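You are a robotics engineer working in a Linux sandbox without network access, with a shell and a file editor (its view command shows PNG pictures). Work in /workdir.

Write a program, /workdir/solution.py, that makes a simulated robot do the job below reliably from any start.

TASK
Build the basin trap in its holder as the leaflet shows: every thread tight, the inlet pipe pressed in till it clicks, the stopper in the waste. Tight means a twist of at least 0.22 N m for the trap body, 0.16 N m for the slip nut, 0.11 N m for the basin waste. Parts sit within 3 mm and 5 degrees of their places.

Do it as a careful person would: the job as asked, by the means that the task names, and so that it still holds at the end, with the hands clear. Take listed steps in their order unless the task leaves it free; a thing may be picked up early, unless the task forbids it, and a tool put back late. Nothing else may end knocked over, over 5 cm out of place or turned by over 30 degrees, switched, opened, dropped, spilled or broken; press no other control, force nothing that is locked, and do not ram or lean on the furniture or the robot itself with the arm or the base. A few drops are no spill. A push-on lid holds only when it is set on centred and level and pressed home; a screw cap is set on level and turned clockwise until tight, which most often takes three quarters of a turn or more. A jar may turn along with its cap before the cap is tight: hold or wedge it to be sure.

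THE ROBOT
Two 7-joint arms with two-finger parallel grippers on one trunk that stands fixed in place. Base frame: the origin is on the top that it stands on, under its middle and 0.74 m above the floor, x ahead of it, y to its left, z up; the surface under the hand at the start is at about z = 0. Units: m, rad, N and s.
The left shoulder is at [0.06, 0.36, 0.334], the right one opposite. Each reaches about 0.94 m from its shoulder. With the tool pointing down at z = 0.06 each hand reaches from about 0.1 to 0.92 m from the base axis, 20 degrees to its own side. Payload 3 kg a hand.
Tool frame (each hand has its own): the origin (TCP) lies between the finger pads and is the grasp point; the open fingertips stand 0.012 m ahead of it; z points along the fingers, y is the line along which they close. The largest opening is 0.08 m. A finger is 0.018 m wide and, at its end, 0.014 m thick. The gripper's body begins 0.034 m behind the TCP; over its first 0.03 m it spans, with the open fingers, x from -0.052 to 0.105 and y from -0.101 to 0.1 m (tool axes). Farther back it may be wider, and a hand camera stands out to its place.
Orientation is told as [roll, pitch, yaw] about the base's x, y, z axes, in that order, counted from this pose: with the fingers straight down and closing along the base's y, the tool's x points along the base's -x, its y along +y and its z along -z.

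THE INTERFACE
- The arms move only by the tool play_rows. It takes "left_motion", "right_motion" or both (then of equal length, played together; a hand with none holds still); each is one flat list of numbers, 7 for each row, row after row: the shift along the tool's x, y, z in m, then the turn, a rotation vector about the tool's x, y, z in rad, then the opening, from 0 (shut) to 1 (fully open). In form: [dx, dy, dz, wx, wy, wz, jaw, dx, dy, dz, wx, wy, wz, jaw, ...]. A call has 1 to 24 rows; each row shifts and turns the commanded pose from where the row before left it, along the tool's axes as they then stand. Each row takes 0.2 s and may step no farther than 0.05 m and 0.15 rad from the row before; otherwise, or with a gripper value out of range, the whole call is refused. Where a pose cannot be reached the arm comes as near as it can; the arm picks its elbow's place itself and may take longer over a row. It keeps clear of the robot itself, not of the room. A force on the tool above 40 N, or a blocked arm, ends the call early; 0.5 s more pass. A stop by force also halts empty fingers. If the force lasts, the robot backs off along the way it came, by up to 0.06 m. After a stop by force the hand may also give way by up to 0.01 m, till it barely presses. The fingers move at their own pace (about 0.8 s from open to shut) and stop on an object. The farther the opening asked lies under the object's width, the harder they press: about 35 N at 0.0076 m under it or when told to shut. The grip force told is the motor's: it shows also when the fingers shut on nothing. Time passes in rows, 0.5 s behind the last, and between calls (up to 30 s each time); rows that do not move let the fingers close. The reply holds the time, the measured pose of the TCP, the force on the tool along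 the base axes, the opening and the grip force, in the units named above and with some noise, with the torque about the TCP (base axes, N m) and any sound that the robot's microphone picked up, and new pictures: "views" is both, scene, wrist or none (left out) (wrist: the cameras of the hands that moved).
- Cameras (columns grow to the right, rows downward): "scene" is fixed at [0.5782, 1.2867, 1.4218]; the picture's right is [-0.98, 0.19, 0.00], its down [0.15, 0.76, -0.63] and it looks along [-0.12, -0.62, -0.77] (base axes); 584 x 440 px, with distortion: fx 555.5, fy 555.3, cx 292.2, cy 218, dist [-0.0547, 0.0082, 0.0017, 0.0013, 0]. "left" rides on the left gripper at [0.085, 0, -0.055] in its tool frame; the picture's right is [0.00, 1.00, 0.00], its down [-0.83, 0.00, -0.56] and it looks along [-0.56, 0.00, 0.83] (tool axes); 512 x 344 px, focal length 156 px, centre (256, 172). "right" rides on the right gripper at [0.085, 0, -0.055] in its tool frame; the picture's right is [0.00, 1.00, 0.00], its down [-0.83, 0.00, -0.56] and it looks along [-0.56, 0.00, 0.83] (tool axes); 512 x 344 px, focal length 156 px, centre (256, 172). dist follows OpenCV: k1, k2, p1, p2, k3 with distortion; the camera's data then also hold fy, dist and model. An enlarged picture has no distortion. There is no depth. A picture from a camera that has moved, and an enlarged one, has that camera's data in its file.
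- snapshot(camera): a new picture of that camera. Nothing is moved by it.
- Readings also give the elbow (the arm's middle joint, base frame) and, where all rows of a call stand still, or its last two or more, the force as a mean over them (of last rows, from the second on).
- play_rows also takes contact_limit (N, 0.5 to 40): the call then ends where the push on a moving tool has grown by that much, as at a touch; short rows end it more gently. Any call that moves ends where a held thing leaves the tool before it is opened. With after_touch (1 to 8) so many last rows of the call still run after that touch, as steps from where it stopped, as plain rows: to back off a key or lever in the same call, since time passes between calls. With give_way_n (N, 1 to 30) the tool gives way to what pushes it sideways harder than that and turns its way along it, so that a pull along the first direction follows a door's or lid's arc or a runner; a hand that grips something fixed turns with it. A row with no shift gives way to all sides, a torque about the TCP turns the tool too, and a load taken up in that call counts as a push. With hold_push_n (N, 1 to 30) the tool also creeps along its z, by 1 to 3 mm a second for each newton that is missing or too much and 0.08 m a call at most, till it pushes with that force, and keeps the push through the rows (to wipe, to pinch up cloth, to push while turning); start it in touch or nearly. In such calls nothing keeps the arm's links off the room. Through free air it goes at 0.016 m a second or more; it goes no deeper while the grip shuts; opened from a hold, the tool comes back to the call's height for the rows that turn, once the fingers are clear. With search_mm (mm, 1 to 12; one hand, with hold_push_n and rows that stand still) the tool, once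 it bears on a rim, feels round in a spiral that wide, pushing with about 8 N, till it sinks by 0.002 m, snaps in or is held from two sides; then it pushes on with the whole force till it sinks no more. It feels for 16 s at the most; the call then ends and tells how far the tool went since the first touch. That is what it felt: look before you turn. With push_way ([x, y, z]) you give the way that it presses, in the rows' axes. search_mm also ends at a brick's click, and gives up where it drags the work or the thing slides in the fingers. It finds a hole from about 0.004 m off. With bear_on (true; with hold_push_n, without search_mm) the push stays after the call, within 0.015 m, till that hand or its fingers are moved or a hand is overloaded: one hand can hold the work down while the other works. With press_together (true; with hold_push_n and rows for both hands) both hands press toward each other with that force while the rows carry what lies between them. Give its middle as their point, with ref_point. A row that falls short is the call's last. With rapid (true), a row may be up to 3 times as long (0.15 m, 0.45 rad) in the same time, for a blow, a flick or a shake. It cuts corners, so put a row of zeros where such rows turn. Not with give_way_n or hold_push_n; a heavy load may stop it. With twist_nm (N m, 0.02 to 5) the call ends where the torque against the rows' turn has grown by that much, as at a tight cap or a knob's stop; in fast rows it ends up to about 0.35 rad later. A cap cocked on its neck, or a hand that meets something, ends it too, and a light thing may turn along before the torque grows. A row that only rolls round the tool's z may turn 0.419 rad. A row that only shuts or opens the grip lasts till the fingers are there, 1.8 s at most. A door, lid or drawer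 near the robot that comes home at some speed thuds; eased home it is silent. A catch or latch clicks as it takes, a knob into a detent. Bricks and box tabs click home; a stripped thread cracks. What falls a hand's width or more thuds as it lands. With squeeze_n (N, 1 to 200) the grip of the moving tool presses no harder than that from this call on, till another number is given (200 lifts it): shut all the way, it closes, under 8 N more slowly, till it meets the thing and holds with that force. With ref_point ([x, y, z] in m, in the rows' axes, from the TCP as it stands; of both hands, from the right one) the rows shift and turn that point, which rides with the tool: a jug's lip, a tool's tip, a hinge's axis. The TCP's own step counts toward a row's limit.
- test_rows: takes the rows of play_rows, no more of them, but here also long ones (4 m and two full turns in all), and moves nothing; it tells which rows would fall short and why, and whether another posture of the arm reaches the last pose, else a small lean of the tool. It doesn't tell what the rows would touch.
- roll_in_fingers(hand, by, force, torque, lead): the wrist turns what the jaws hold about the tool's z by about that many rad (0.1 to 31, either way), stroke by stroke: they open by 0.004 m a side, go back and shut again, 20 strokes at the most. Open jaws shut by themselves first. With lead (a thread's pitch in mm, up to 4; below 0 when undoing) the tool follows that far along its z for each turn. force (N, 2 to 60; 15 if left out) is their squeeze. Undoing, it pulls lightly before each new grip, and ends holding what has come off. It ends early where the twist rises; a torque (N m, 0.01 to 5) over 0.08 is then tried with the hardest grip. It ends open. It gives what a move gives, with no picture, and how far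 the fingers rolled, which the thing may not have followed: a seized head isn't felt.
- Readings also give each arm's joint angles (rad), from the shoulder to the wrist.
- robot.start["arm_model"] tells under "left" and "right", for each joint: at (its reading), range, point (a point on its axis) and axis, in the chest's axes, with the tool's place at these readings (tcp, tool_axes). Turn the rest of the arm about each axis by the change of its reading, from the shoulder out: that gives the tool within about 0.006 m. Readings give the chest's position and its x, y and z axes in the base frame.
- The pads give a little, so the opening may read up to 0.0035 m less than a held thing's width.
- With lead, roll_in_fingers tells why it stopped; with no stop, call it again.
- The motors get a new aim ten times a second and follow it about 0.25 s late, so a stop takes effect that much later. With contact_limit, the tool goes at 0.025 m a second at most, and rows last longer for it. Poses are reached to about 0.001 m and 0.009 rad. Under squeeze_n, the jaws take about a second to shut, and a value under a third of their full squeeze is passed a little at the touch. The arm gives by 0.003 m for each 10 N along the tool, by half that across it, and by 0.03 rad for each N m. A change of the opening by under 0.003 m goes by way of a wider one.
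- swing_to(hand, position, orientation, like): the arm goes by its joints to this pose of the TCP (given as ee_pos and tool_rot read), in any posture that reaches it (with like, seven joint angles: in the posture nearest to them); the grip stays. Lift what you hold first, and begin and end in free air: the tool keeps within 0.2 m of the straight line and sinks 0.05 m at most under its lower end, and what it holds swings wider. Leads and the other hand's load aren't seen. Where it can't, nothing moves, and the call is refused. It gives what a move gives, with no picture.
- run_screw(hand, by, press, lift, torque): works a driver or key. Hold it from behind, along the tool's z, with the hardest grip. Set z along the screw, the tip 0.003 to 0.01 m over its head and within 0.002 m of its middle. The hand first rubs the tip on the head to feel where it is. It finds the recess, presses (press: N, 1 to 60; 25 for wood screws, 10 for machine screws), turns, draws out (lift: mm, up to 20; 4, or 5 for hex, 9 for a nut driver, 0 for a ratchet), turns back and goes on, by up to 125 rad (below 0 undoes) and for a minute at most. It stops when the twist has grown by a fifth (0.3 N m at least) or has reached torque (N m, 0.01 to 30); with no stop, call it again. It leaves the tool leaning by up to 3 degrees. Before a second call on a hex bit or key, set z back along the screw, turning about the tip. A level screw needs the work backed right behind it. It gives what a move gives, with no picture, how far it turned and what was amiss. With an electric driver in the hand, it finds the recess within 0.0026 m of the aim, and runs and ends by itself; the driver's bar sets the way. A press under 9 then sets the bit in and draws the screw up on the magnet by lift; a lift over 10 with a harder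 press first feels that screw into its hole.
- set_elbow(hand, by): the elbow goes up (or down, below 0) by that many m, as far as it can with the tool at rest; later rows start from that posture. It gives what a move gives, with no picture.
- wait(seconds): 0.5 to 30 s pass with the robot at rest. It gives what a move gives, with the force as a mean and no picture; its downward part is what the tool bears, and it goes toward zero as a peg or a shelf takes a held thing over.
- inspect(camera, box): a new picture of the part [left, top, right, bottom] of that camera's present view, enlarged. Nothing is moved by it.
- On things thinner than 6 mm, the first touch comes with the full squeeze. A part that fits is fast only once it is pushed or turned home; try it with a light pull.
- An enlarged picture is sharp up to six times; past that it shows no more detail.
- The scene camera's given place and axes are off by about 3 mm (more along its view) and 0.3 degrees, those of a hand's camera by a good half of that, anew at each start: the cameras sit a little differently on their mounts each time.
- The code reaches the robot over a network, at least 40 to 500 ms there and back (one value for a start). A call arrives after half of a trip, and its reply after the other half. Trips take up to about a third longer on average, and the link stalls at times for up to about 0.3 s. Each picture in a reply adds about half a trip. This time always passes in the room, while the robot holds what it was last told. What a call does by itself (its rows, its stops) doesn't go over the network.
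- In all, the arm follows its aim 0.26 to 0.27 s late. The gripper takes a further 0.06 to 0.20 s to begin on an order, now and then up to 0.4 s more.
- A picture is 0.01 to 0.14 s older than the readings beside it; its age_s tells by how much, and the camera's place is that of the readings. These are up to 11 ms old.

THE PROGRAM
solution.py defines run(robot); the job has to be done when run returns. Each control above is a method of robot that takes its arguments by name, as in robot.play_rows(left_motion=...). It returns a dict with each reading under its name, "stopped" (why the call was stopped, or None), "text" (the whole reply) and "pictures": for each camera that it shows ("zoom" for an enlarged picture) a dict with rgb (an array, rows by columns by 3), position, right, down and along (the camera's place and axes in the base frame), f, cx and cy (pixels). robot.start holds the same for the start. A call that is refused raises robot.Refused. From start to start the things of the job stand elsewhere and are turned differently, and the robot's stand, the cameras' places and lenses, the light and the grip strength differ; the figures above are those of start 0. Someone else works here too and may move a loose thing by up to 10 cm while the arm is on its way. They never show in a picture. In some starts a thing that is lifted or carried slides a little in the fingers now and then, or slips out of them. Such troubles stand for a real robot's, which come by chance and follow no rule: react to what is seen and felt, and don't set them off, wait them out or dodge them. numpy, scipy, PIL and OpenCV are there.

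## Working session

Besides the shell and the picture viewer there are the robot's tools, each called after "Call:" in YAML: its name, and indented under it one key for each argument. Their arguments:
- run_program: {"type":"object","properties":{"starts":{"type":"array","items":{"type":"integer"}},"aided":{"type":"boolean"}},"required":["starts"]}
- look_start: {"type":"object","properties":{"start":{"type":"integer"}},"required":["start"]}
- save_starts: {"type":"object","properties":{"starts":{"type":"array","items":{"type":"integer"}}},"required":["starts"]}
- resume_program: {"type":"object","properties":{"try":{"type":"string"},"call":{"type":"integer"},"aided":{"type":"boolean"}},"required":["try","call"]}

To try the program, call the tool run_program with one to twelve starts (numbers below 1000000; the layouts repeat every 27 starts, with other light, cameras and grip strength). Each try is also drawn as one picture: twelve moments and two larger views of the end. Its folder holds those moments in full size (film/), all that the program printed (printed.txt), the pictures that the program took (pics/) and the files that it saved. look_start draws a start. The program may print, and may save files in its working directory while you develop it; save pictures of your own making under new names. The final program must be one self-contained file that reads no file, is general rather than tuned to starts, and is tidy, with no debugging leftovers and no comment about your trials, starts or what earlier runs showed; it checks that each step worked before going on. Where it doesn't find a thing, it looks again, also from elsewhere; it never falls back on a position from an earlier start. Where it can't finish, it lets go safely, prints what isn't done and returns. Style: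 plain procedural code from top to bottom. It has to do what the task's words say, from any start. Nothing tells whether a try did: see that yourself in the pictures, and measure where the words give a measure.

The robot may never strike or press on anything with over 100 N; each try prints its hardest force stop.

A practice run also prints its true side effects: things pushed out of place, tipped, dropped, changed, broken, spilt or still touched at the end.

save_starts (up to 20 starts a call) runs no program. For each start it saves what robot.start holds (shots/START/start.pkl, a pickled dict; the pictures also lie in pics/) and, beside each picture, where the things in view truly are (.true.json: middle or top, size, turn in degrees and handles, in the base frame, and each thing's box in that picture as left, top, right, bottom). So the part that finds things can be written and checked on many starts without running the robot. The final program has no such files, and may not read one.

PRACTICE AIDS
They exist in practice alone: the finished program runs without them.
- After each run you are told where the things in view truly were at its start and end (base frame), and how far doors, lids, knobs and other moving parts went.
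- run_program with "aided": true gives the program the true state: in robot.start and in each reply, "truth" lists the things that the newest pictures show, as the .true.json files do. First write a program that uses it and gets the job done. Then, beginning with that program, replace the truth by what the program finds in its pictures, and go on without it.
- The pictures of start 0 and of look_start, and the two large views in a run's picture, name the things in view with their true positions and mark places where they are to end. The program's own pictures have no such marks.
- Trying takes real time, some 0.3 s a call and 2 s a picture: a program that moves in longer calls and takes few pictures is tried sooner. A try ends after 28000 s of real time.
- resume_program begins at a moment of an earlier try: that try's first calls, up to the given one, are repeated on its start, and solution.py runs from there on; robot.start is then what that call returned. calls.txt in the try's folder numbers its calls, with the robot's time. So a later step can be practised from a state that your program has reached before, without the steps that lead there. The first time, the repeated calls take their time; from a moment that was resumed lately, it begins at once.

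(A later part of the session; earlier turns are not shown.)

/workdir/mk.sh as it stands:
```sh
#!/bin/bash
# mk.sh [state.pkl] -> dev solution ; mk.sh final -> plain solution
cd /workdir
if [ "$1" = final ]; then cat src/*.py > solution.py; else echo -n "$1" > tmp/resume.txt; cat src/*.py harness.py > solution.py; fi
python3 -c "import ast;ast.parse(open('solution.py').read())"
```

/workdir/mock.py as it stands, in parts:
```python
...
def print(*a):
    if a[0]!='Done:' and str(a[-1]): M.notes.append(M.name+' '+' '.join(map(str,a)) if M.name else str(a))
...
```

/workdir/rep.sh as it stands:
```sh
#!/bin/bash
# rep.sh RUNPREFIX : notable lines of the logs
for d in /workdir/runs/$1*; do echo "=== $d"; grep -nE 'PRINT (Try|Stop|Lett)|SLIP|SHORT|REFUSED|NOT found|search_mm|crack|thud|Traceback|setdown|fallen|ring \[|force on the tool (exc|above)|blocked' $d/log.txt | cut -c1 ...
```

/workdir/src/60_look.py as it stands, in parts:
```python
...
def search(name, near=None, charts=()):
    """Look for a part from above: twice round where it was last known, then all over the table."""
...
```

```bash
cd /workdir; ./rep.sh 051 150 | grep -v "fallen\|ring \[" | head -60; python3 - <<'E'
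import glob,re,numpy as np
for d in sorted(glob.glob('/workdir/runs/051*')):
    L=open(d+'/log.txt').read().split('\n'); mx=[]
    for l in L:
        m=re.search(r'F=\[(.*?)\]',l)
        if m: mx.append((np.linalg.norm([float(x) for x in m[1].split(',')]),l[:70]))
    print(d[-9:],[(round(a),b) for a,b in sorted(mx)[-2:]])
E
```

```text
=== /workdir/runs/051_start1006
385:   setdown [0.165 0.165 0.   ] tilt=0.00 cost=1.29 angles [ 0.0056 -0.6019 -2.6197]
507:   setdown [0.18 0.15 0.  ] tilt=0.00 cost=0.96 angles [-0.0016  0.5995 -2.8803]
627:   setdown [0.225 0.045 0.   ] tilt=0.00 cost=0.62 angles [-0.0049 -0.3144  1.048 ]
656:460 t=970.1 swing_to r   -> [0.2968 0.0627 0.2404] op=0.0061 F=[-1.4, 0.3, -0.6]  HEARD thud 
657:461 t=971.2 swing_to SLIP waste stopper [0.2976, 0.0628, 0.2408] None
658:PRINT Trying again: the waste stopper slipped from the fingers
697:   setdown [0.24 0.03 0.  ] tilt=0.00 cost=0.65 angles [-0.0039  0.9013 -1.3109]
=== /workdir/runs/051_start1007
=== /workdir/runs/051_start1008
151:107 t=164.8 swing_to SLIP cup seal [0.4334, 0.235, 0.2539] thud
152:PRINT Trying again: the cup seal slipped from the fingers
507:357 t=695.7 swing_to SLIP basin waste [0.3096, -0.0663, 0.2497] thud
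508:PRINT Trying again: the basin waste slipped from the fingers
534:   setdown [ 0.2825 -0.1397  0.0358] tilt=1.77 cost=0.85 angles [-0.0006  0.8611 -2.8787]
576:   setdown [ 0.27 -0.15  0.  ] tilt=0.00 cost=1.53 angles [-0.0001  0.9831  0.2618]
=== /workdir/runs/051_start1009
140:   SHORT 0.0047 0.002 [ 1.02  0.44  0.04  2.09 -0.02  0.61 -2.33] right joints allow a turn about the tool's z of: [5.061, -1.92]
351:247 t=463.6 swing_to SLIP slip nut [0.3295, -0.0147, 0.217] thud
352:PRINT Trying again: the slip nut slipped from the fingers
523:365 t=726.0 swing_to SLIP basin waste [0.4928, 0.0834, 0.2924] thud
524:PRINT Trying again: the basin waste slipped from the fingers
554:   setdown [0.3625 0.4098 0.0358] tilt=1.77 cost=1.74 angles [-0.0021  1.0513  0.2663]
609:   setdown [0.36 0.42 0.  ] tilt=0.00 cost=1.62 angles [0.0003 1.0184 0.2619]
=== /workdir/runs/051_start1010
=== /workdir/runs/051_start1011
442:   SHORT 0.0040 0.002 [ 0.89 -0.42  0.03  2.83  0.02  0.73 -1.71] left joints allow a turn about the tool's z of: [2.793, -4.538]
=== /workdir/runs/051_start1012
142:   SHORT 0.0053 0.002 [ 1.01  0.43  0.05  2.1  -0.04  0.61 -0.49] right joints allow a turn about the tool's z of: [3.142, -3.84]
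227:164 t=227.8 play_rows r {'hold_push_n': 8, 'search_mm': 3} x6 d=[0. 0. 0.] w=0.00 jaw=0.000 -> [0.3475 0.1482 0.1353] op=0.0395 F=[-0.9, -0.6, 0.9
389:PRINT Trying again: no free way for the left arm
411:PRINT Trying again: no free way for the left arm
446:   setdown [0.24  0.015 0.   ] tilt=0.00 cost=0.66 angles [ 0.0017 -0.2977  1.0469]
=== /workdir/runs/051_start1013
560:   setdown [ 0.21 -0.09  0.  ] tilt=0.00 cost=0.88 angles [ 0.001   0.8198 -0.5232]
start1006 [(4, "89 t=138.9 play_rows l {'hold_push_n': 4} x6 d=[0. 0. 0.] w=0.00 jaw=0"), (4, "295 t=612.7 play_rows r {'hold_push_n': 4} x6 d=[0. 0. 0.] w=0.00 jaw=")]
start1007 [(4, "190 t=377.9 play_rows r {'hold_push_n': 4} x6 d=[0. 0. 0.] w=0.00 jaw="), (5, "108 t=180.8 play_rows l {'hold_push_n': 4} x6 d=[0. 0. 0.] w=0.00 jaw=")]
start1008 [(5, "313 t=630.8 play_rows r {'hold_push_n': 4} x6 d=[0. 0. 0.] w=0.00 jaw="), (5, "84 t=122.2 play_rows l {'hold_push_n': 4} x6 d=[0. 0. 0.] w=0.00 jaw=0")]
start1009 [(5, "538 t=1092.0 play_rows l {'hold_push_n': 4} x6 d=[0. 0. 0.] w=0.00 jaw"), (5, "289 t=537.1 play_rows r {'hold_push_n': 4} x6 d=[0. 0. 0.] w=0.00 jaw=")]
start1010 [(5, "211 t=334.9 play_rows l {'hold_push_n': 4} x6 d=[0. 0. 0.] w=0.00 jaw="), (5, "85 t=106.4 play_rows l {'hold_push_n': 4} x6 d=[0. 0. 0.] w=0.00 jaw=0")]
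start1011 [(5, "444 t=1024.9 play_rows r {'hold_push_n': 4} x6 d=[0. 0. 0.] w=0.00 jaw"), (11, "311 t=691.7 play_rows l {'hold_push_n': 10} x10 d=[0. 0. 0.] w=0.00 ja")]
start1012 [(4, "193 t=323.9 play_rows r {'hold_push_n': 4} x6 d=[0. 0. 0.] w=0.00 jaw="), (4, "256 t=406.9 play_rows l {'hold_push_n': 4} x6 d=[0. 0. 0.] w=0.00 jaw=")]
start1013 [(5, "87 t=112.1 play_rows l {'hold_push_n': 4} x6 d=[0. 0. 0.] w=0.00 jaw=0"), (6, "60 t=75.2 play_rows r {'hold_push_n': 4} x6 d=[0. 0. 0.] w=0.00 jaw=0.")]
```

```bash
cd /workdir; ./mk.sh
```

```text
(no output)
```

Call:
run_program:
  starts: [1014,1015,1016,1017,1018,1019,1020,1021,1022,1025,1026,1027]
  aided: true

```text
start 1014: the program ran to its end; ended at 945 s after 445 calls; force stops 0; side effects: none; picture: runs/052_start1014/film.png
truly, at the start (base frame, m): trap cup middle [0.464, 0.11, 0.026], turned -89.0 degrees; hair catcher middle [0.4, 0.506, 0.026], turned -39.0 degrees; cup seal middle [0.13, 0.235, 0.02], turned -77.0 degrees; dip pipe middle [0.359, -0.123, 0.055], turned -39.0 degrees; neck seal middle [0.148, 0.162, 0.021], turned -77.0 degrees; waste washer middle [0.164, 0.094, 0.02], turned -77.0 degrees; waste stopper middle [0.449, -0.016, 0.014], turned -116.0 degrees; trap body middle [0.516, 0.339, 0.037], turned 43.0 degrees; slip nut middle [0.264, 0.178, 0.012], turned 21.0 degrees; inlet pipe middle [0.275, 0.026, 0.024], turned 88.0 degrees; basin waste middle [0.257, -0.07, 0.019], turned -151.0 degrees; trap leaflet middle [0.652, 0.023, 0.133], turned -101.0 degrees
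truly, at the end (base frame, m): trap cup middle [0.34, 0.05, 0.036], turned -90.0 degrees; hair catcher middle [0.34, 0.05, 0.049], turned -113.0 degrees; cup seal middle [0.339, 0.05, 0.052], turned -59.0 degrees; dip pipe middle [0.34, 0.051, 0.095], turned 47.0 degrees; neck seal middle [0.34, 0.051, 0.134], turned 19.0 degrees; waste washer middle [0.34, 0.051, 0.171], turned -20.0 degrees; waste stopper middle [0.339, 0.051, 0.215], turned -131.0 degrees; trap body middle [0.34, 0.037, 0.091], turned -87.0 degrees; slip nut middle [0.34, 0.051, 0.13], turned -137.0 degrees; inlet pipe middle [0.34, 0.051, 0.158], turned -128.0 degrees; basin waste middle [0.34, 0.051, 0.191], turned 35.0 degrees; seal board middle [0.147, 0.167, 0.009], turned -77.0 degrees; trap leaflet middle [0.652, 0.023, 0.133], turned -101.0 degrees
calls 445 time 945.3

start 1015: the program ran to its end; ended at 856 s after 433 calls; force stops 0; side effects: none; picture: runs/052_start1015/film.png
truly, at the start (base frame, m): trap cup middle [0.438, 0.201, 0.026], turned -157.0 degrees; hair catcher middle [0.477, -0.026, 0.026], turned -146.0 degrees; cup seal middle [0.308, 0.24, 0.02], turned -118.0 degrees; dip pipe middle [0.265, -0.078, 0.055], turned 121.0 degrees; neck seal middle [0.273, 0.173, 0.021], turned -118.0 degrees; waste washer middle [0.241, 0.111, 0.02], turned -118.0 degrees; waste stopper middle [0.134, 0.03, 0.014], turned 46.0 degrees; trap body middle [0.457, 0.061, 0.037], turned 4.0 degrees; slip nut middle [0.156, -0.066, 0.012], turned -168.0 degrees; inlet pipe middle [0.378, -0.105, 0.024], turned -139.0 degrees; basin waste middle [0.37, -0.276, 0.019], turned -113.0 degrees; trap leaflet middle [0.637, -0.022, 0.133], turned -87.0 degrees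; seal board middle [0.276, 0.178, 0.009], turned -118.0 degrees
truly, at the end (base frame, m): trap cup middle [0.34, 0.05, 0.036], turned 89.0 degrees; hair catcher middle [0.34, 0.049, 0.049], turned -101.0 degrees; cup seal middle [0.34, 0.05, 0.052], turned -63.0 degrees; dip pipe middle [0.34, 0.05, 0.095], turned -16.0 degrees; neck seal middle [0.34, 0.05, 0.134], turned 104.0 degrees; waste washer middle [0.341, 0.05, 0.171], turned 100.0 degrees; waste stopper middle [0.34, 0.049, 0.215], turned 150.0 degrees; trap body middle [0.34, 0.037, 0.091], turned -92.0 degrees; slip nut middle [0.34, 0.05, 0.13], turned 108.0 degrees; inlet pipe middle [0.34, 0.05, 0.158], turned 106.0 degrees; basin waste middle [0.34, 0.05, 0.191], turned 86.0 degrees; seal board middle [0.276, 0.178, 0.009], turned -118.0 degrees; trap leaflet middle [0.637, -0.022, 0.133], turned -87.0 degrees
calls 433 time 856.4

start 1016: the program ran to its end; ended at 984 s after 509 calls; force stops 0; side effects: none; picture: runs/052_start1016/film.png
truly, at the start (base frame, m): trap cup middle [0.127, 0.187, 0.026], turned 57.0 degrees; hair catcher middle [0.491, 0.358, 0.026], turned -8.0 degrees; cup seal middle [0.342, 0.424, 0.02], turned -116.0 degrees; dip pipe middle [0.245, -0.057, 0.055], turned -107.0 degrees; neck seal middle [0.308, 0.357, 0.021], turned -116.0 degrees; waste washer middle [0.277, 0.294, 0.02], turned -116.0 degrees; waste stopper middle [0.185, 0.122, 0.014], turned -125.0 degrees; trap body middle [0.553, 0.286, 0.037], turned -161.0 degrees; slip nut middle [0.402, 0.197, 0.012], turned 70.0 degrees; inlet pipe middle [0.054, -0.228, 0.024], turned -133.0 degrees; basin waste middle [0.063, 0.092, 0.019], turned 28.0 degrees; trap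 leaflet middle [0.434, -0.218, 0.133], turned -149.0 degrees; seal board middle [0.311, 0.361, 0.009], turned -116.0 degrees
truly, at the end (base frame, m): trap cup middle [0.276, 0.078, 0.036], turned -17.0 degrees; hair catcher middle [0.276, 0.077, 0.049], turned -12.0 degrees; cup seal middle [0.276, 0.078, 0.052], turned 106.0 degrees; dip pipe middle [0.276, 0.078, 0.095], turned 179.0 degrees; neck seal middle [0.276, 0.078, 0.134], turned 119.0 degrees; waste washer middle [0.276, 0.077, 0.171], turned 99.0 degrees; waste stopper middle [0.276, 0.078, 0.215], turned -110.0 degrees; trap body middle [0.266, 0.069, 0.091], turned -138.0 degrees; slip nut middle [0.276, 0.078, 0.13], turned -87.0 degrees; inlet pipe middle [0.276, 0.078, 0.158], turned -23.0 degrees; basin waste middle [0.276, 0.078, 0.191], turned -41.0 degrees; trap leaflet middle [0.434, -0.218, 0.133], turned -149.0 degrees; seal board middle [0.311, 0.361, 0.009], turned -116.0 degrees
calls 509 time 984.4

start 1017: the program ran to its end; ended at 880 s after 393 calls; force stops 0; side effects: none; picture: runs/052_start1017/film.png
truly, at the start (base frame, m): trap cup middle [0.484, 0.179, 0.026], turned 113.0 degrees; hair catcher middle [0.449, 0.278, 0.026], turned 33.0 degrees; cup seal middle [0.421, 0.456, 0.02], turned -158.0 degrees; neck seal middle [0.352, 0.427, 0.021], turned -158.0 degrees; waste washer middle [0.287, 0.401, 0.02], turned -158.0 degrees; waste stopper middle [0.199, 0.117, 0.014], turned 37.0 degrees; trap body middle [0.69, 0.23, 0.037], turned -22.0 degrees; slip nut middle [0.205, -0.165, 0.012], turned -164.0 degrees; inlet pipe middle [0.274, 0.26, 0.024], turned 119.0 degrees; basin waste middle [0.298, 0.014, 0.019], turned 112.0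 degrees; trap leaflet middle [0.512, -0.082, 0.133], turned -134.0 degrees; seal board middle [0.356, 0.429, 0.009], turned -158.0 degrees
truly, at the end (base frame, m): trap cup middle [0.346, 0.149, 0.036], turned 103.0 degrees; hair catcher middle [0.347, 0.149, 0.049], turned 2.0 degrees; cup seal middle [0.346, 0.149, 0.052], turned 148.0 degrees; dip pipe middle [0.347, 0.149, 0.095], turned 158.0 degrees; neck seal middle [0.347, 0.149, 0.134], turned 158.0 degrees; waste washer middle [0.346, 0.149, 0.171], turned 71.0 degrees; waste stopper middle [0.347, 0.149, 0.215], turned 6.0 degrees; trap body middle [0.337, 0.139, 0.091], turned -134.0 degrees; slip nut middle [0.347, 0.149, 0.13], turned 159.0 degrees; inlet pipe middle [0.347, 0.149, 0.158], turned 70.0 degrees; basin waste middle [0.347, 0.149, 0.191], turned -87.0 degrees; trap leaflet middle [0.512, -0.082, 0.133], turned -134.0 degrees; seal board middle [0.356, 0.429, 0.009], turned -158.0 degrees
calls 393 time 880.1

start 1018: the program ran to its end; ended at 854 s after 453 calls; force stops 0; side effects: none; picture: runs/052_start1018/film.png
truly, at the start (base frame, m): trap cup middle [0.361, 0.209, 0.026], turned -26.0 degrees; hair catcher middle [0.203, 0.065, 0.026], turned 156.0 degrees; cup seal middle [0.218, 0.292, 0.02], turned -78.0 degrees; dip pipe middle [0.208, -0.018, 0.055], turned 124.0 degrees; neck seal middle [0.234, 0.219, 0.021], turned -78.0 degrees; waste washer middle [0.248, 0.15, 0.02], turned -78.0 degrees; waste stopper middle [0.274, -0.169, 0.014], turned -132.0 degrees; trap body middle [0.442, 0.342, 0.037], turned -144.0 degrees; slip nut middle [0.363, -0.131, 0.012], turned -10.0 degrees; inlet pipe middle [0.431, -0.021, 0.024],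 turned -179.0 degrees; basin waste middle [0.112, 0.06, 0.019], turned -157.0 degrees; trap leaflet middle [0.611, -0.107, 0.133], turned -102.0 degrees; seal board middle [0.233, 0.224, 0.009], turned -78.0 degrees
truly, at the end (base frame, m): trap cup middle [0.29, 0.0, 0.036], turned -92.0 degrees; hair catcher middle [0.291, 0.0, 0.049], turned 77.0 degrees; cup seal middle [0.29, 0.0, 0.052], turned -178.0 degrees; dip pipe middle [0.29, 0.001, 0.095], turned 152.0 degrees; neck seal middle [0.289, 0.001, 0.134], turned -90.0 degrees; waste washer middle [0.291, 0.001, 0.171], turned -23.0 degrees; waste stopper middle [0.289, 0.001, 0.215], turned -102.0 degrees; trap body middle [0.289, -0.013, 0.091], turned -95.0 degrees; slip nut middle [0.29, 0.0, 0.13], turned -170.0 degrees; inlet pipe middle [0.29, 0.001, 0.158], turned -113.0 degrees; basin waste middle [0.29, 0.001, 0.191], turned -169.0 degrees; trap leaflet middle [0.611, -0.107, 0.133], turned -102.0 degrees; seal board middle [0.233, 0.224, 0.009], turned -78.0 degrees
calls 453 time 853.8

start 1019: the program ran to its end; ended at 724 s after 449 calls; force stops 0; side effects: none; picture: runs/052_start1019/film.png
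truly, at the start (base frame, m): trap cup middle [0.46, 0.05, 0.026], turned -159.0 degrees; hair catcher middle [0.694, 0.343, 0.026], turned -19.0 degrees; cup seal middle [0.399, 0.423, 0.02], turned -106.0 degrees; dip pipe middle [0.139, 0.012, 0.055], turned 172.0 degrees; neck seal middle [0.379, 0.351, 0.021], turned -106.0 degrees; waste washer middle [0.36, 0.283, 0.02], turned -106.0 degrees; waste stopper middle [0.276, 0.23, 0.014], turned 78.0 degrees; trap body middle [0.585, 0.217, 0.037], turned 43.0 degrees; slip nut middle [0.162, -0.16, 0.012], turned -17.0 degrees; basin waste middle [0.285, -0.043, 0.019], turned -70.0 degrees; trap leaflet middle [0.509, -0.151, 0.133], turned -140.0 degrees; seal board middle [0.38, 0.355, 0.009], turned -106.0 degrees
truly, at the end (base frame, m): trap cup middle [0.35, 0.149, 0.043], turned 115.0 degrees; hair catcher middle [0.694, 0.343, 0.026], turned -19.0 degrees; cup seal middle [0.399, 0.423, 0.02], turned -106.0 degrees; dip pipe middle [0.139, 0.012, 0.055], turned 172.0 degrees; neck seal middle [0.379, 0.351, 0.021], turned -106.0 degrees; waste washer middle [0.36, 0.283, 0.02], turned -106.0 degrees; waste stopper middle [0.276, 0.23, 0.014], turned 78.0 degrees; trap body middle [0.585, 0.217, 0.037], turned 43.0 degrees; slip nut middle [0.162, -0.16, 0.012], turned -17.0 degrees; inlet pipe middle [0.263, 0.116, 0.024], turned 60.0 degrees; basin waste middle [0.285, -0.043, 0.019], turned -70.0 degrees; seal board middle [0.38, 0.355, 0.009], turned -106.0 degrees; trap leaflet middle [0.509, -0.151, 0.133], turned -140.0 degrees
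[58] Trying again: the trap cup slipped from the fingers
[71] Trying again: the trap cup is not home
[86] Trying again: the trap cup does not go in
[103] Trying again: the trap cup is not on the trap
[181] Trying again: the trap cup is nowhere to be seen
[189] Trying again: the trap cup is not on the trap
[266] Trying again: the trap cup is nowhere to be seen
[275] Trying again: the trap cup is not on the trap
[353] Trying again: the trap cup is nowhere to be seen
[361] Trying again: the trap cup is not on the trap
[438] Trying again: the trap cup is nowhere to be seen
[446] Trying again: the trap cup is not on the trap
[448] Stopped: the trap cup could not be built in. Not done: trap cup, hair catcher, cup seal, trap body, dip pipe, neck seal, slip nut, inlet pipe, waste washer, basin waste, waste stopper.
calls 449 time 723.4

start 1020: the program ran to its end; ended at 1060 s after 580 calls; force stops 0; side effects: none; picture: runs/052_start1020/film.png
truly, at the start (base frame, m): trap cup middle [0.449, 0.323, 0.026], turned 101.0 degrees; hair catcher middle [0.399, 0.181, 0.026], turned 121.0 degrees; cup seal middle [0.294, 0.362, 0.02], turned -97.0 degrees; dip pipe middle [0.314, -0.141, 0.055], turned 133.0 degrees; neck seal middle [0.284, 0.287, 0.021], turned -97.0 degrees; waste washer middle [0.275, 0.218, 0.02], turned -97.0 degrees; trap body middle [0.199, 0.24, 0.04], turned 121.0 degrees; inlet pipe middle [0.273, 0.062, 0.024], turned 110.0 degrees; basin waste middle [0.366, -0.235, 0.019], turned -87.0 degrees; trap leaflet middle [0.602, 0.023, 0.133], turned -91.0 degrees; seal board middle [0.285, 0.292, 0.009], turned -97.0 degrees
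truly, at the end (base frame, m): trap cup middle [0.34, 0.05, 0.036], turned 90.0 degrees; hair catcher middle [0.341, 0.05, 0.049], turned 166.0 degrees; cup seal middle [0.341, 0.05, 0.052], turned -119.0 degrees; dip pipe middle [0.341, 0.05, 0.095], turned -16.0 degrees; neck seal middle [0.341, 0.049, 0.134], turned 101.0 degrees; waste washer middle [0.341, 0.05, 0.171], turned 136.0 degrees; waste stopper middle [0.341, 0.05, 0.215], turned -112.0 degrees; trap body middle [0.341, 0.037, 0.091], turned -88.0 degrees; slip nut middle [0.341, 0.05, 0.13], turned -52.0 degrees; inlet pipe middle [0.341, 0.05, 0.158], turned -158.0 degrees; basin waste middle [0.341, 0.05, 0.191], turned 93.0 degrees; trap leaflet middle [0.602, 0.023, 0.133], turned -91.0 degrees; seal board middle [0.285, 0.292, 0.009], turned -97.0 degrees
calls 580 time 1060.4

start 1021: the program ran to its end; ended at 1288 s after 597 calls; force stops 0; side effects: none; picture: runs/052_start1021/film.png
truly, at the start (base frame, m): trap cup middle [0.494, 0.231, 0.026], turned 126.0 degrees; hair catcher middle [0.534, 0.07, 0.026], turned 43.0 degrees; cup seal middle [0.367, 0.4, 0.02], turned -124.0 degrees; dip pipe middle [0.184, -0.113, 0.055], turned 169.0 degrees; neck seal middle [0.325, 0.338, 0.021], turned -124.0 degrees; waste washer middle [0.286, 0.28, 0.02], turned -124.0 degrees; waste stopper middle [0.238, 0.197, 0.014], turned -150.0 degrees; trap body middle [0.595, 0.358, 0.037], turned 47.0 degrees; slip nut middle [0.119, -0.021, 0.012], turned 6.0 degrees; inlet pipe middle [0.295, 0.007, 0.024], turned 3.0 degrees; basin waste middle [0.088, 0.147, 0.019], turned 27.0 degrees; seal board middle [0.328, 0.342, 0.009], turned -124.0 degrees; trap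 leaflet middle [0.426, -0.219, 0.133], turned -155.0 degrees
truly, at the end (base frame, m): trap cup middle [0.276, 0.078, 0.036], turned 45.0 degrees; hair catcher middle [0.276, 0.078, 0.049], turned 139.0 degrees; cup seal middle [0.275, 0.079, 0.052], turned 144.0 degrees; dip pipe middle [0.276, 0.079, 0.095], turned -156.0 degrees; neck seal middle [0.276, 0.079, 0.134], turned 177.0 degrees; waste washer middle [0.276, 0.079, 0.171], turned -107.0 degrees; waste stopper middle [0.276, 0.079, 0.215], turned -136.0 degrees; trap body middle [0.266, 0.069, 0.091], turned -134.0 degrees; slip nut middle [0.275, 0.078, 0.13], turned 145.0 degrees; inlet pipe middle [0.276, 0.079, 0.158], turned 29.0 degrees; basin waste middle [0.276, 0.079, 0.191], turned -95.0 degrees; trap leaflet middle [0.426, -0.219, 0.133], turned -155.0 degrees; seal board middle [0.328, 0.342, 0.009], turned -124.0 degrees
[425] Trying again: the basin waste slipped from the fingers
calls 597 time 1288.3

start 1022: the program ran to its end; ended at 914 s after 449 calls; force stops 0; side effects: none; picture: runs/052_start1022/film.png
truly, at the start (base frame, m): trap cup middle [0.375, 0.39, 0.026], turned 78.0 degrees; hair catcher middle [0.25, -0.02, 0.026], turned 13.0 degrees; cup seal middle [0.273, 0.401, 0.02], turned -95.0 degrees; dip pipe middle [0.325, -0.158, 0.055], turned 168.0 degrees; neck seal middle [0.266, 0.327, 0.021], turned -95.0 degrees; waste washer middle [0.26, 0.257, 0.02], turned -95.0 degrees; trap body middle [0.383, 0.186, 0.037], turned -32.0 degrees; slip nut middle [0.415, -0.213, 0.012], turned 126.0 degrees; inlet pipe middle [0.184, -0.146, 0.024], turned 67.0 degrees; basin waste middle [0.411, -0.008, 0.019], turned -58.0 degrees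; trap leaflet middle [0.6, 0.148, 0.133], turned -100.0 degrees; seal board middle [0.267, 0.332, 0.009], turned -95.0 degrees
truly, at the end (base frame, m): trap cup middle [0.34, 0.05, 0.036], turned 29.0 degrees; hair catcher middle [0.34, 0.05, 0.049], turned 15.0 degrees; cup seal middle [0.34, 0.05, 0.052], turned -166.0 degrees; dip pipe middle [0.34, 0.051, 0.095], turned -93.0 degrees; neck seal middle [0.34, 0.051, 0.134], turned -32.0 degrees; waste washer middle [0.34, 0.051, 0.171], turned 42.0 degrees; waste stopper middle [0.34, 0.051, 0.215], turned 107.0 degrees; trap body middle [0.34, 0.037, 0.091], turned -90.0 degrees; slip nut middle [0.34, 0.05, 0.13], turned 124.0 degrees; inlet pipe middle [0.34, 0.051, 0.158], turned -131.0 degrees; basin waste middle [0.34, 0.051, 0.191], turned -137.0 degrees; trap leaflet middle [0.6, 0.148, 0.133], turned -100.0 degrees; seal board middle [0.267, 0.332, 0.009], turned -95.0 degrees
calls 449 time 914.1

start 1025: the program ran to its end; ended at 860 s after 446 calls; force stops 0; side effects: none; picture: runs/052_start1025/film.png
truly, at the start (base frame, m): trap cup middle [0.511, 0.257, 0.026], turned 74.0 degrees; hair catcher middle [0.507, 0.12, 0.026], turned -96.0 degrees; cup seal middle [0.411, 0.375, 0.02], turned -149.0 degrees; dip pipe middle [-0.028, 0.104, 0.055], turned 128.0 degrees; neck seal middle [0.347, 0.336, 0.021], turned -149.0 degrees; waste washer middle [0.287, 0.3, 0.02], turned -149.0 degrees; waste stopper middle [0.382, 0.039, 0.014], turned 41.0 degrees; trap body middle [0.397, 0.153, 0.037], turned -127.0 degrees; slip nut middle [0.239, 0.183, 0.012], turned -39.0 degrees; inlet pipe middle [0.329, -0.075, 0.024], turned 135.0 degrees; basin waste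 middle [0.115, -0.069, 0.019], turned -24.0 degrees; trap leaflet middle [0.524, -0.13, 0.133], turned -144.0 degrees; seal board middle [0.351, 0.339, 0.009], turned -149.0 degrees
truly, at the end (base frame, m): trap cup middle [0.276, 0.077, 0.036], turned 45.0 degrees; hair catcher middle [0.276, 0.078, 0.049], turned -107.0 degrees; cup seal middle [0.277, 0.078, 0.052], turned -161.0 degrees; dip pipe middle [0.277, 0.077, 0.095], turned 17.0 degrees; neck seal middle [0.277, 0.077, 0.134], turned -132.0 degrees; waste washer middle [0.277, 0.078, 0.171], turned 137.0 degrees; waste stopper middle [0.277, 0.077, 0.215], turned 14.0 degrees; trap body middle [0.267, 0.068, 0.091], turned -133.0 degrees; slip nut middle [0.276, 0.077, 0.13], turned -20.0 degrees; inlet pipe middle [0.277, 0.077, 0.158], turned 137.0 degrees; basin waste middle [0.277, 0.077, 0.191], turned 128.0 degrees; trap leaflet middle [0.524, -0.13, 0.133], turned -144.0 degrees; seal board middle [0.351, 0.339, 0.009], turned -149.0 degrees
calls 446 time 859.9

start 1026: the program ran to its end; ended at 846 s after 463 calls; force stops 0; side effects: none; picture: runs/052_start1026/film.png
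truly, at the start (base frame, m): trap cup middle [0.477, 0.272, 0.026], turned -36.0 degrees; hair catcher middle [0.583, 0.419, 0.026], turned -76.0 degrees; cup seal middle [0.449, 0.478, 0.02], turned -145.0 degrees; dip pipe middle [0.386, 0.016, 0.055], turned 174.0 degrees; neck seal middle [0.388, 0.435, 0.021], turned -145.0 degrees; waste washer middle [0.33, 0.395, 0.02], turned -145.0 degrees; trap body middle [0.677, 0.303, 0.037], turned -110.0 degrees; slip nut middle [0.242, 0.067, 0.012], turned 93.0 degrees; basin waste middle [0.064, -0.092, 0.019], turned -30.0 degrees; trap leaflet middle [0.528, -0.077, 0.133], turned -139.0 degrees; seal board middle [0.392, 0.438, 0.009], turned -145.0 degrees
truly, at the end (base frame, m): trap cup middle [0.346, 0.148, 0.036], turned -137.0 degrees; dip pipe middle [0.346, 0.149, 0.095], turned 107.0 degrees; waste stopper middle [0.346, 0.148, 0.215], turned -97.0 degrees; trap body middle [0.337, 0.139, 0.091], turned -133.0 degrees; slip nut middle [0.346, 0.149, 0.13], turned -31.0 degrees; inlet pipe middle [0.346, 0.149, 0.158], turned -42.0 degrees; basin waste middle [0.346, 0.149, 0.191], turned 97.0 degrees; trap leaflet middle [0.528, -0.077, 0.133], turned -139.0 degrees; seal board middle [0.391, 0.438, 0.009], turned -145.0 degrees
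calls 463 time 846.4

start 1027: the program ran to its end; ended at 795 s after 426 calls; force stops 0; side effects: none; picture: runs/052_start1027/film.png
truly, at the start (base frame, m): trap cup middle [0.253, -0.115, 0.026], turned -91.0 degrees; hair catcher middle [0.077, 0.16, 0.026], turned 68.0 degrees; cup seal middle [0.263, 0.233, 0.02], turned -95.0 degrees; dip pipe middle [0.406, -0.308, 0.055], turned -12.0 degrees; neck seal middle [0.256, 0.158, 0.021], turned -95.0 degrees; waste washer middle [0.25, 0.088, 0.02], turned -95.0 degrees; waste stopper middle [0.156, 0.08, 0.014], turned -79.0 degrees; trap body middle [0.37, 0.341, 0.037], turned 124.0 degrees; slip nut middle [0.483, 0.051, 0.012], turned 156.0 degrees; inlet pipe middle [0.493, -0.259, 0.024], turned 58.0 degrees; basin waste middle [0.1, -0.166, 0.019], turned -88.0 degrees; trap leaflet middle [0.675, -0.088, 0.133], turned -83.0 degrees; seal board middle [0.257, 0.163, 0.009], turned -95.0 degrees
truly, at the end (base frame, m): trap cup middle [0.34, -0.05, 0.036], turned -92.0 degrees; waste stopper middle [0.34, -0.049, 0.215], turned -140.0 degrees; trap body middle [0.339, -0.063, 0.091], turned -94.0 degrees; slip nut middle [0.34, -0.05, 0.13], turned 62.0 degrees; inlet pipe middle [0.34, -0.05, 0.158], turned 24.0 degrees; basin waste middle [0.34, -0.05, 0.191], turned 155.0 degrees; seal board middle [0.257, 0.163, 0.009], turned -95.0 degrees; trap leaflet middle [0.675, -0.088, 0.133], turned -83.0 degrees
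calls 426 time 794.6
```

```bash
cd /workdir; cp tmp/final_048.py solution.py
```

```text
(no output)
```

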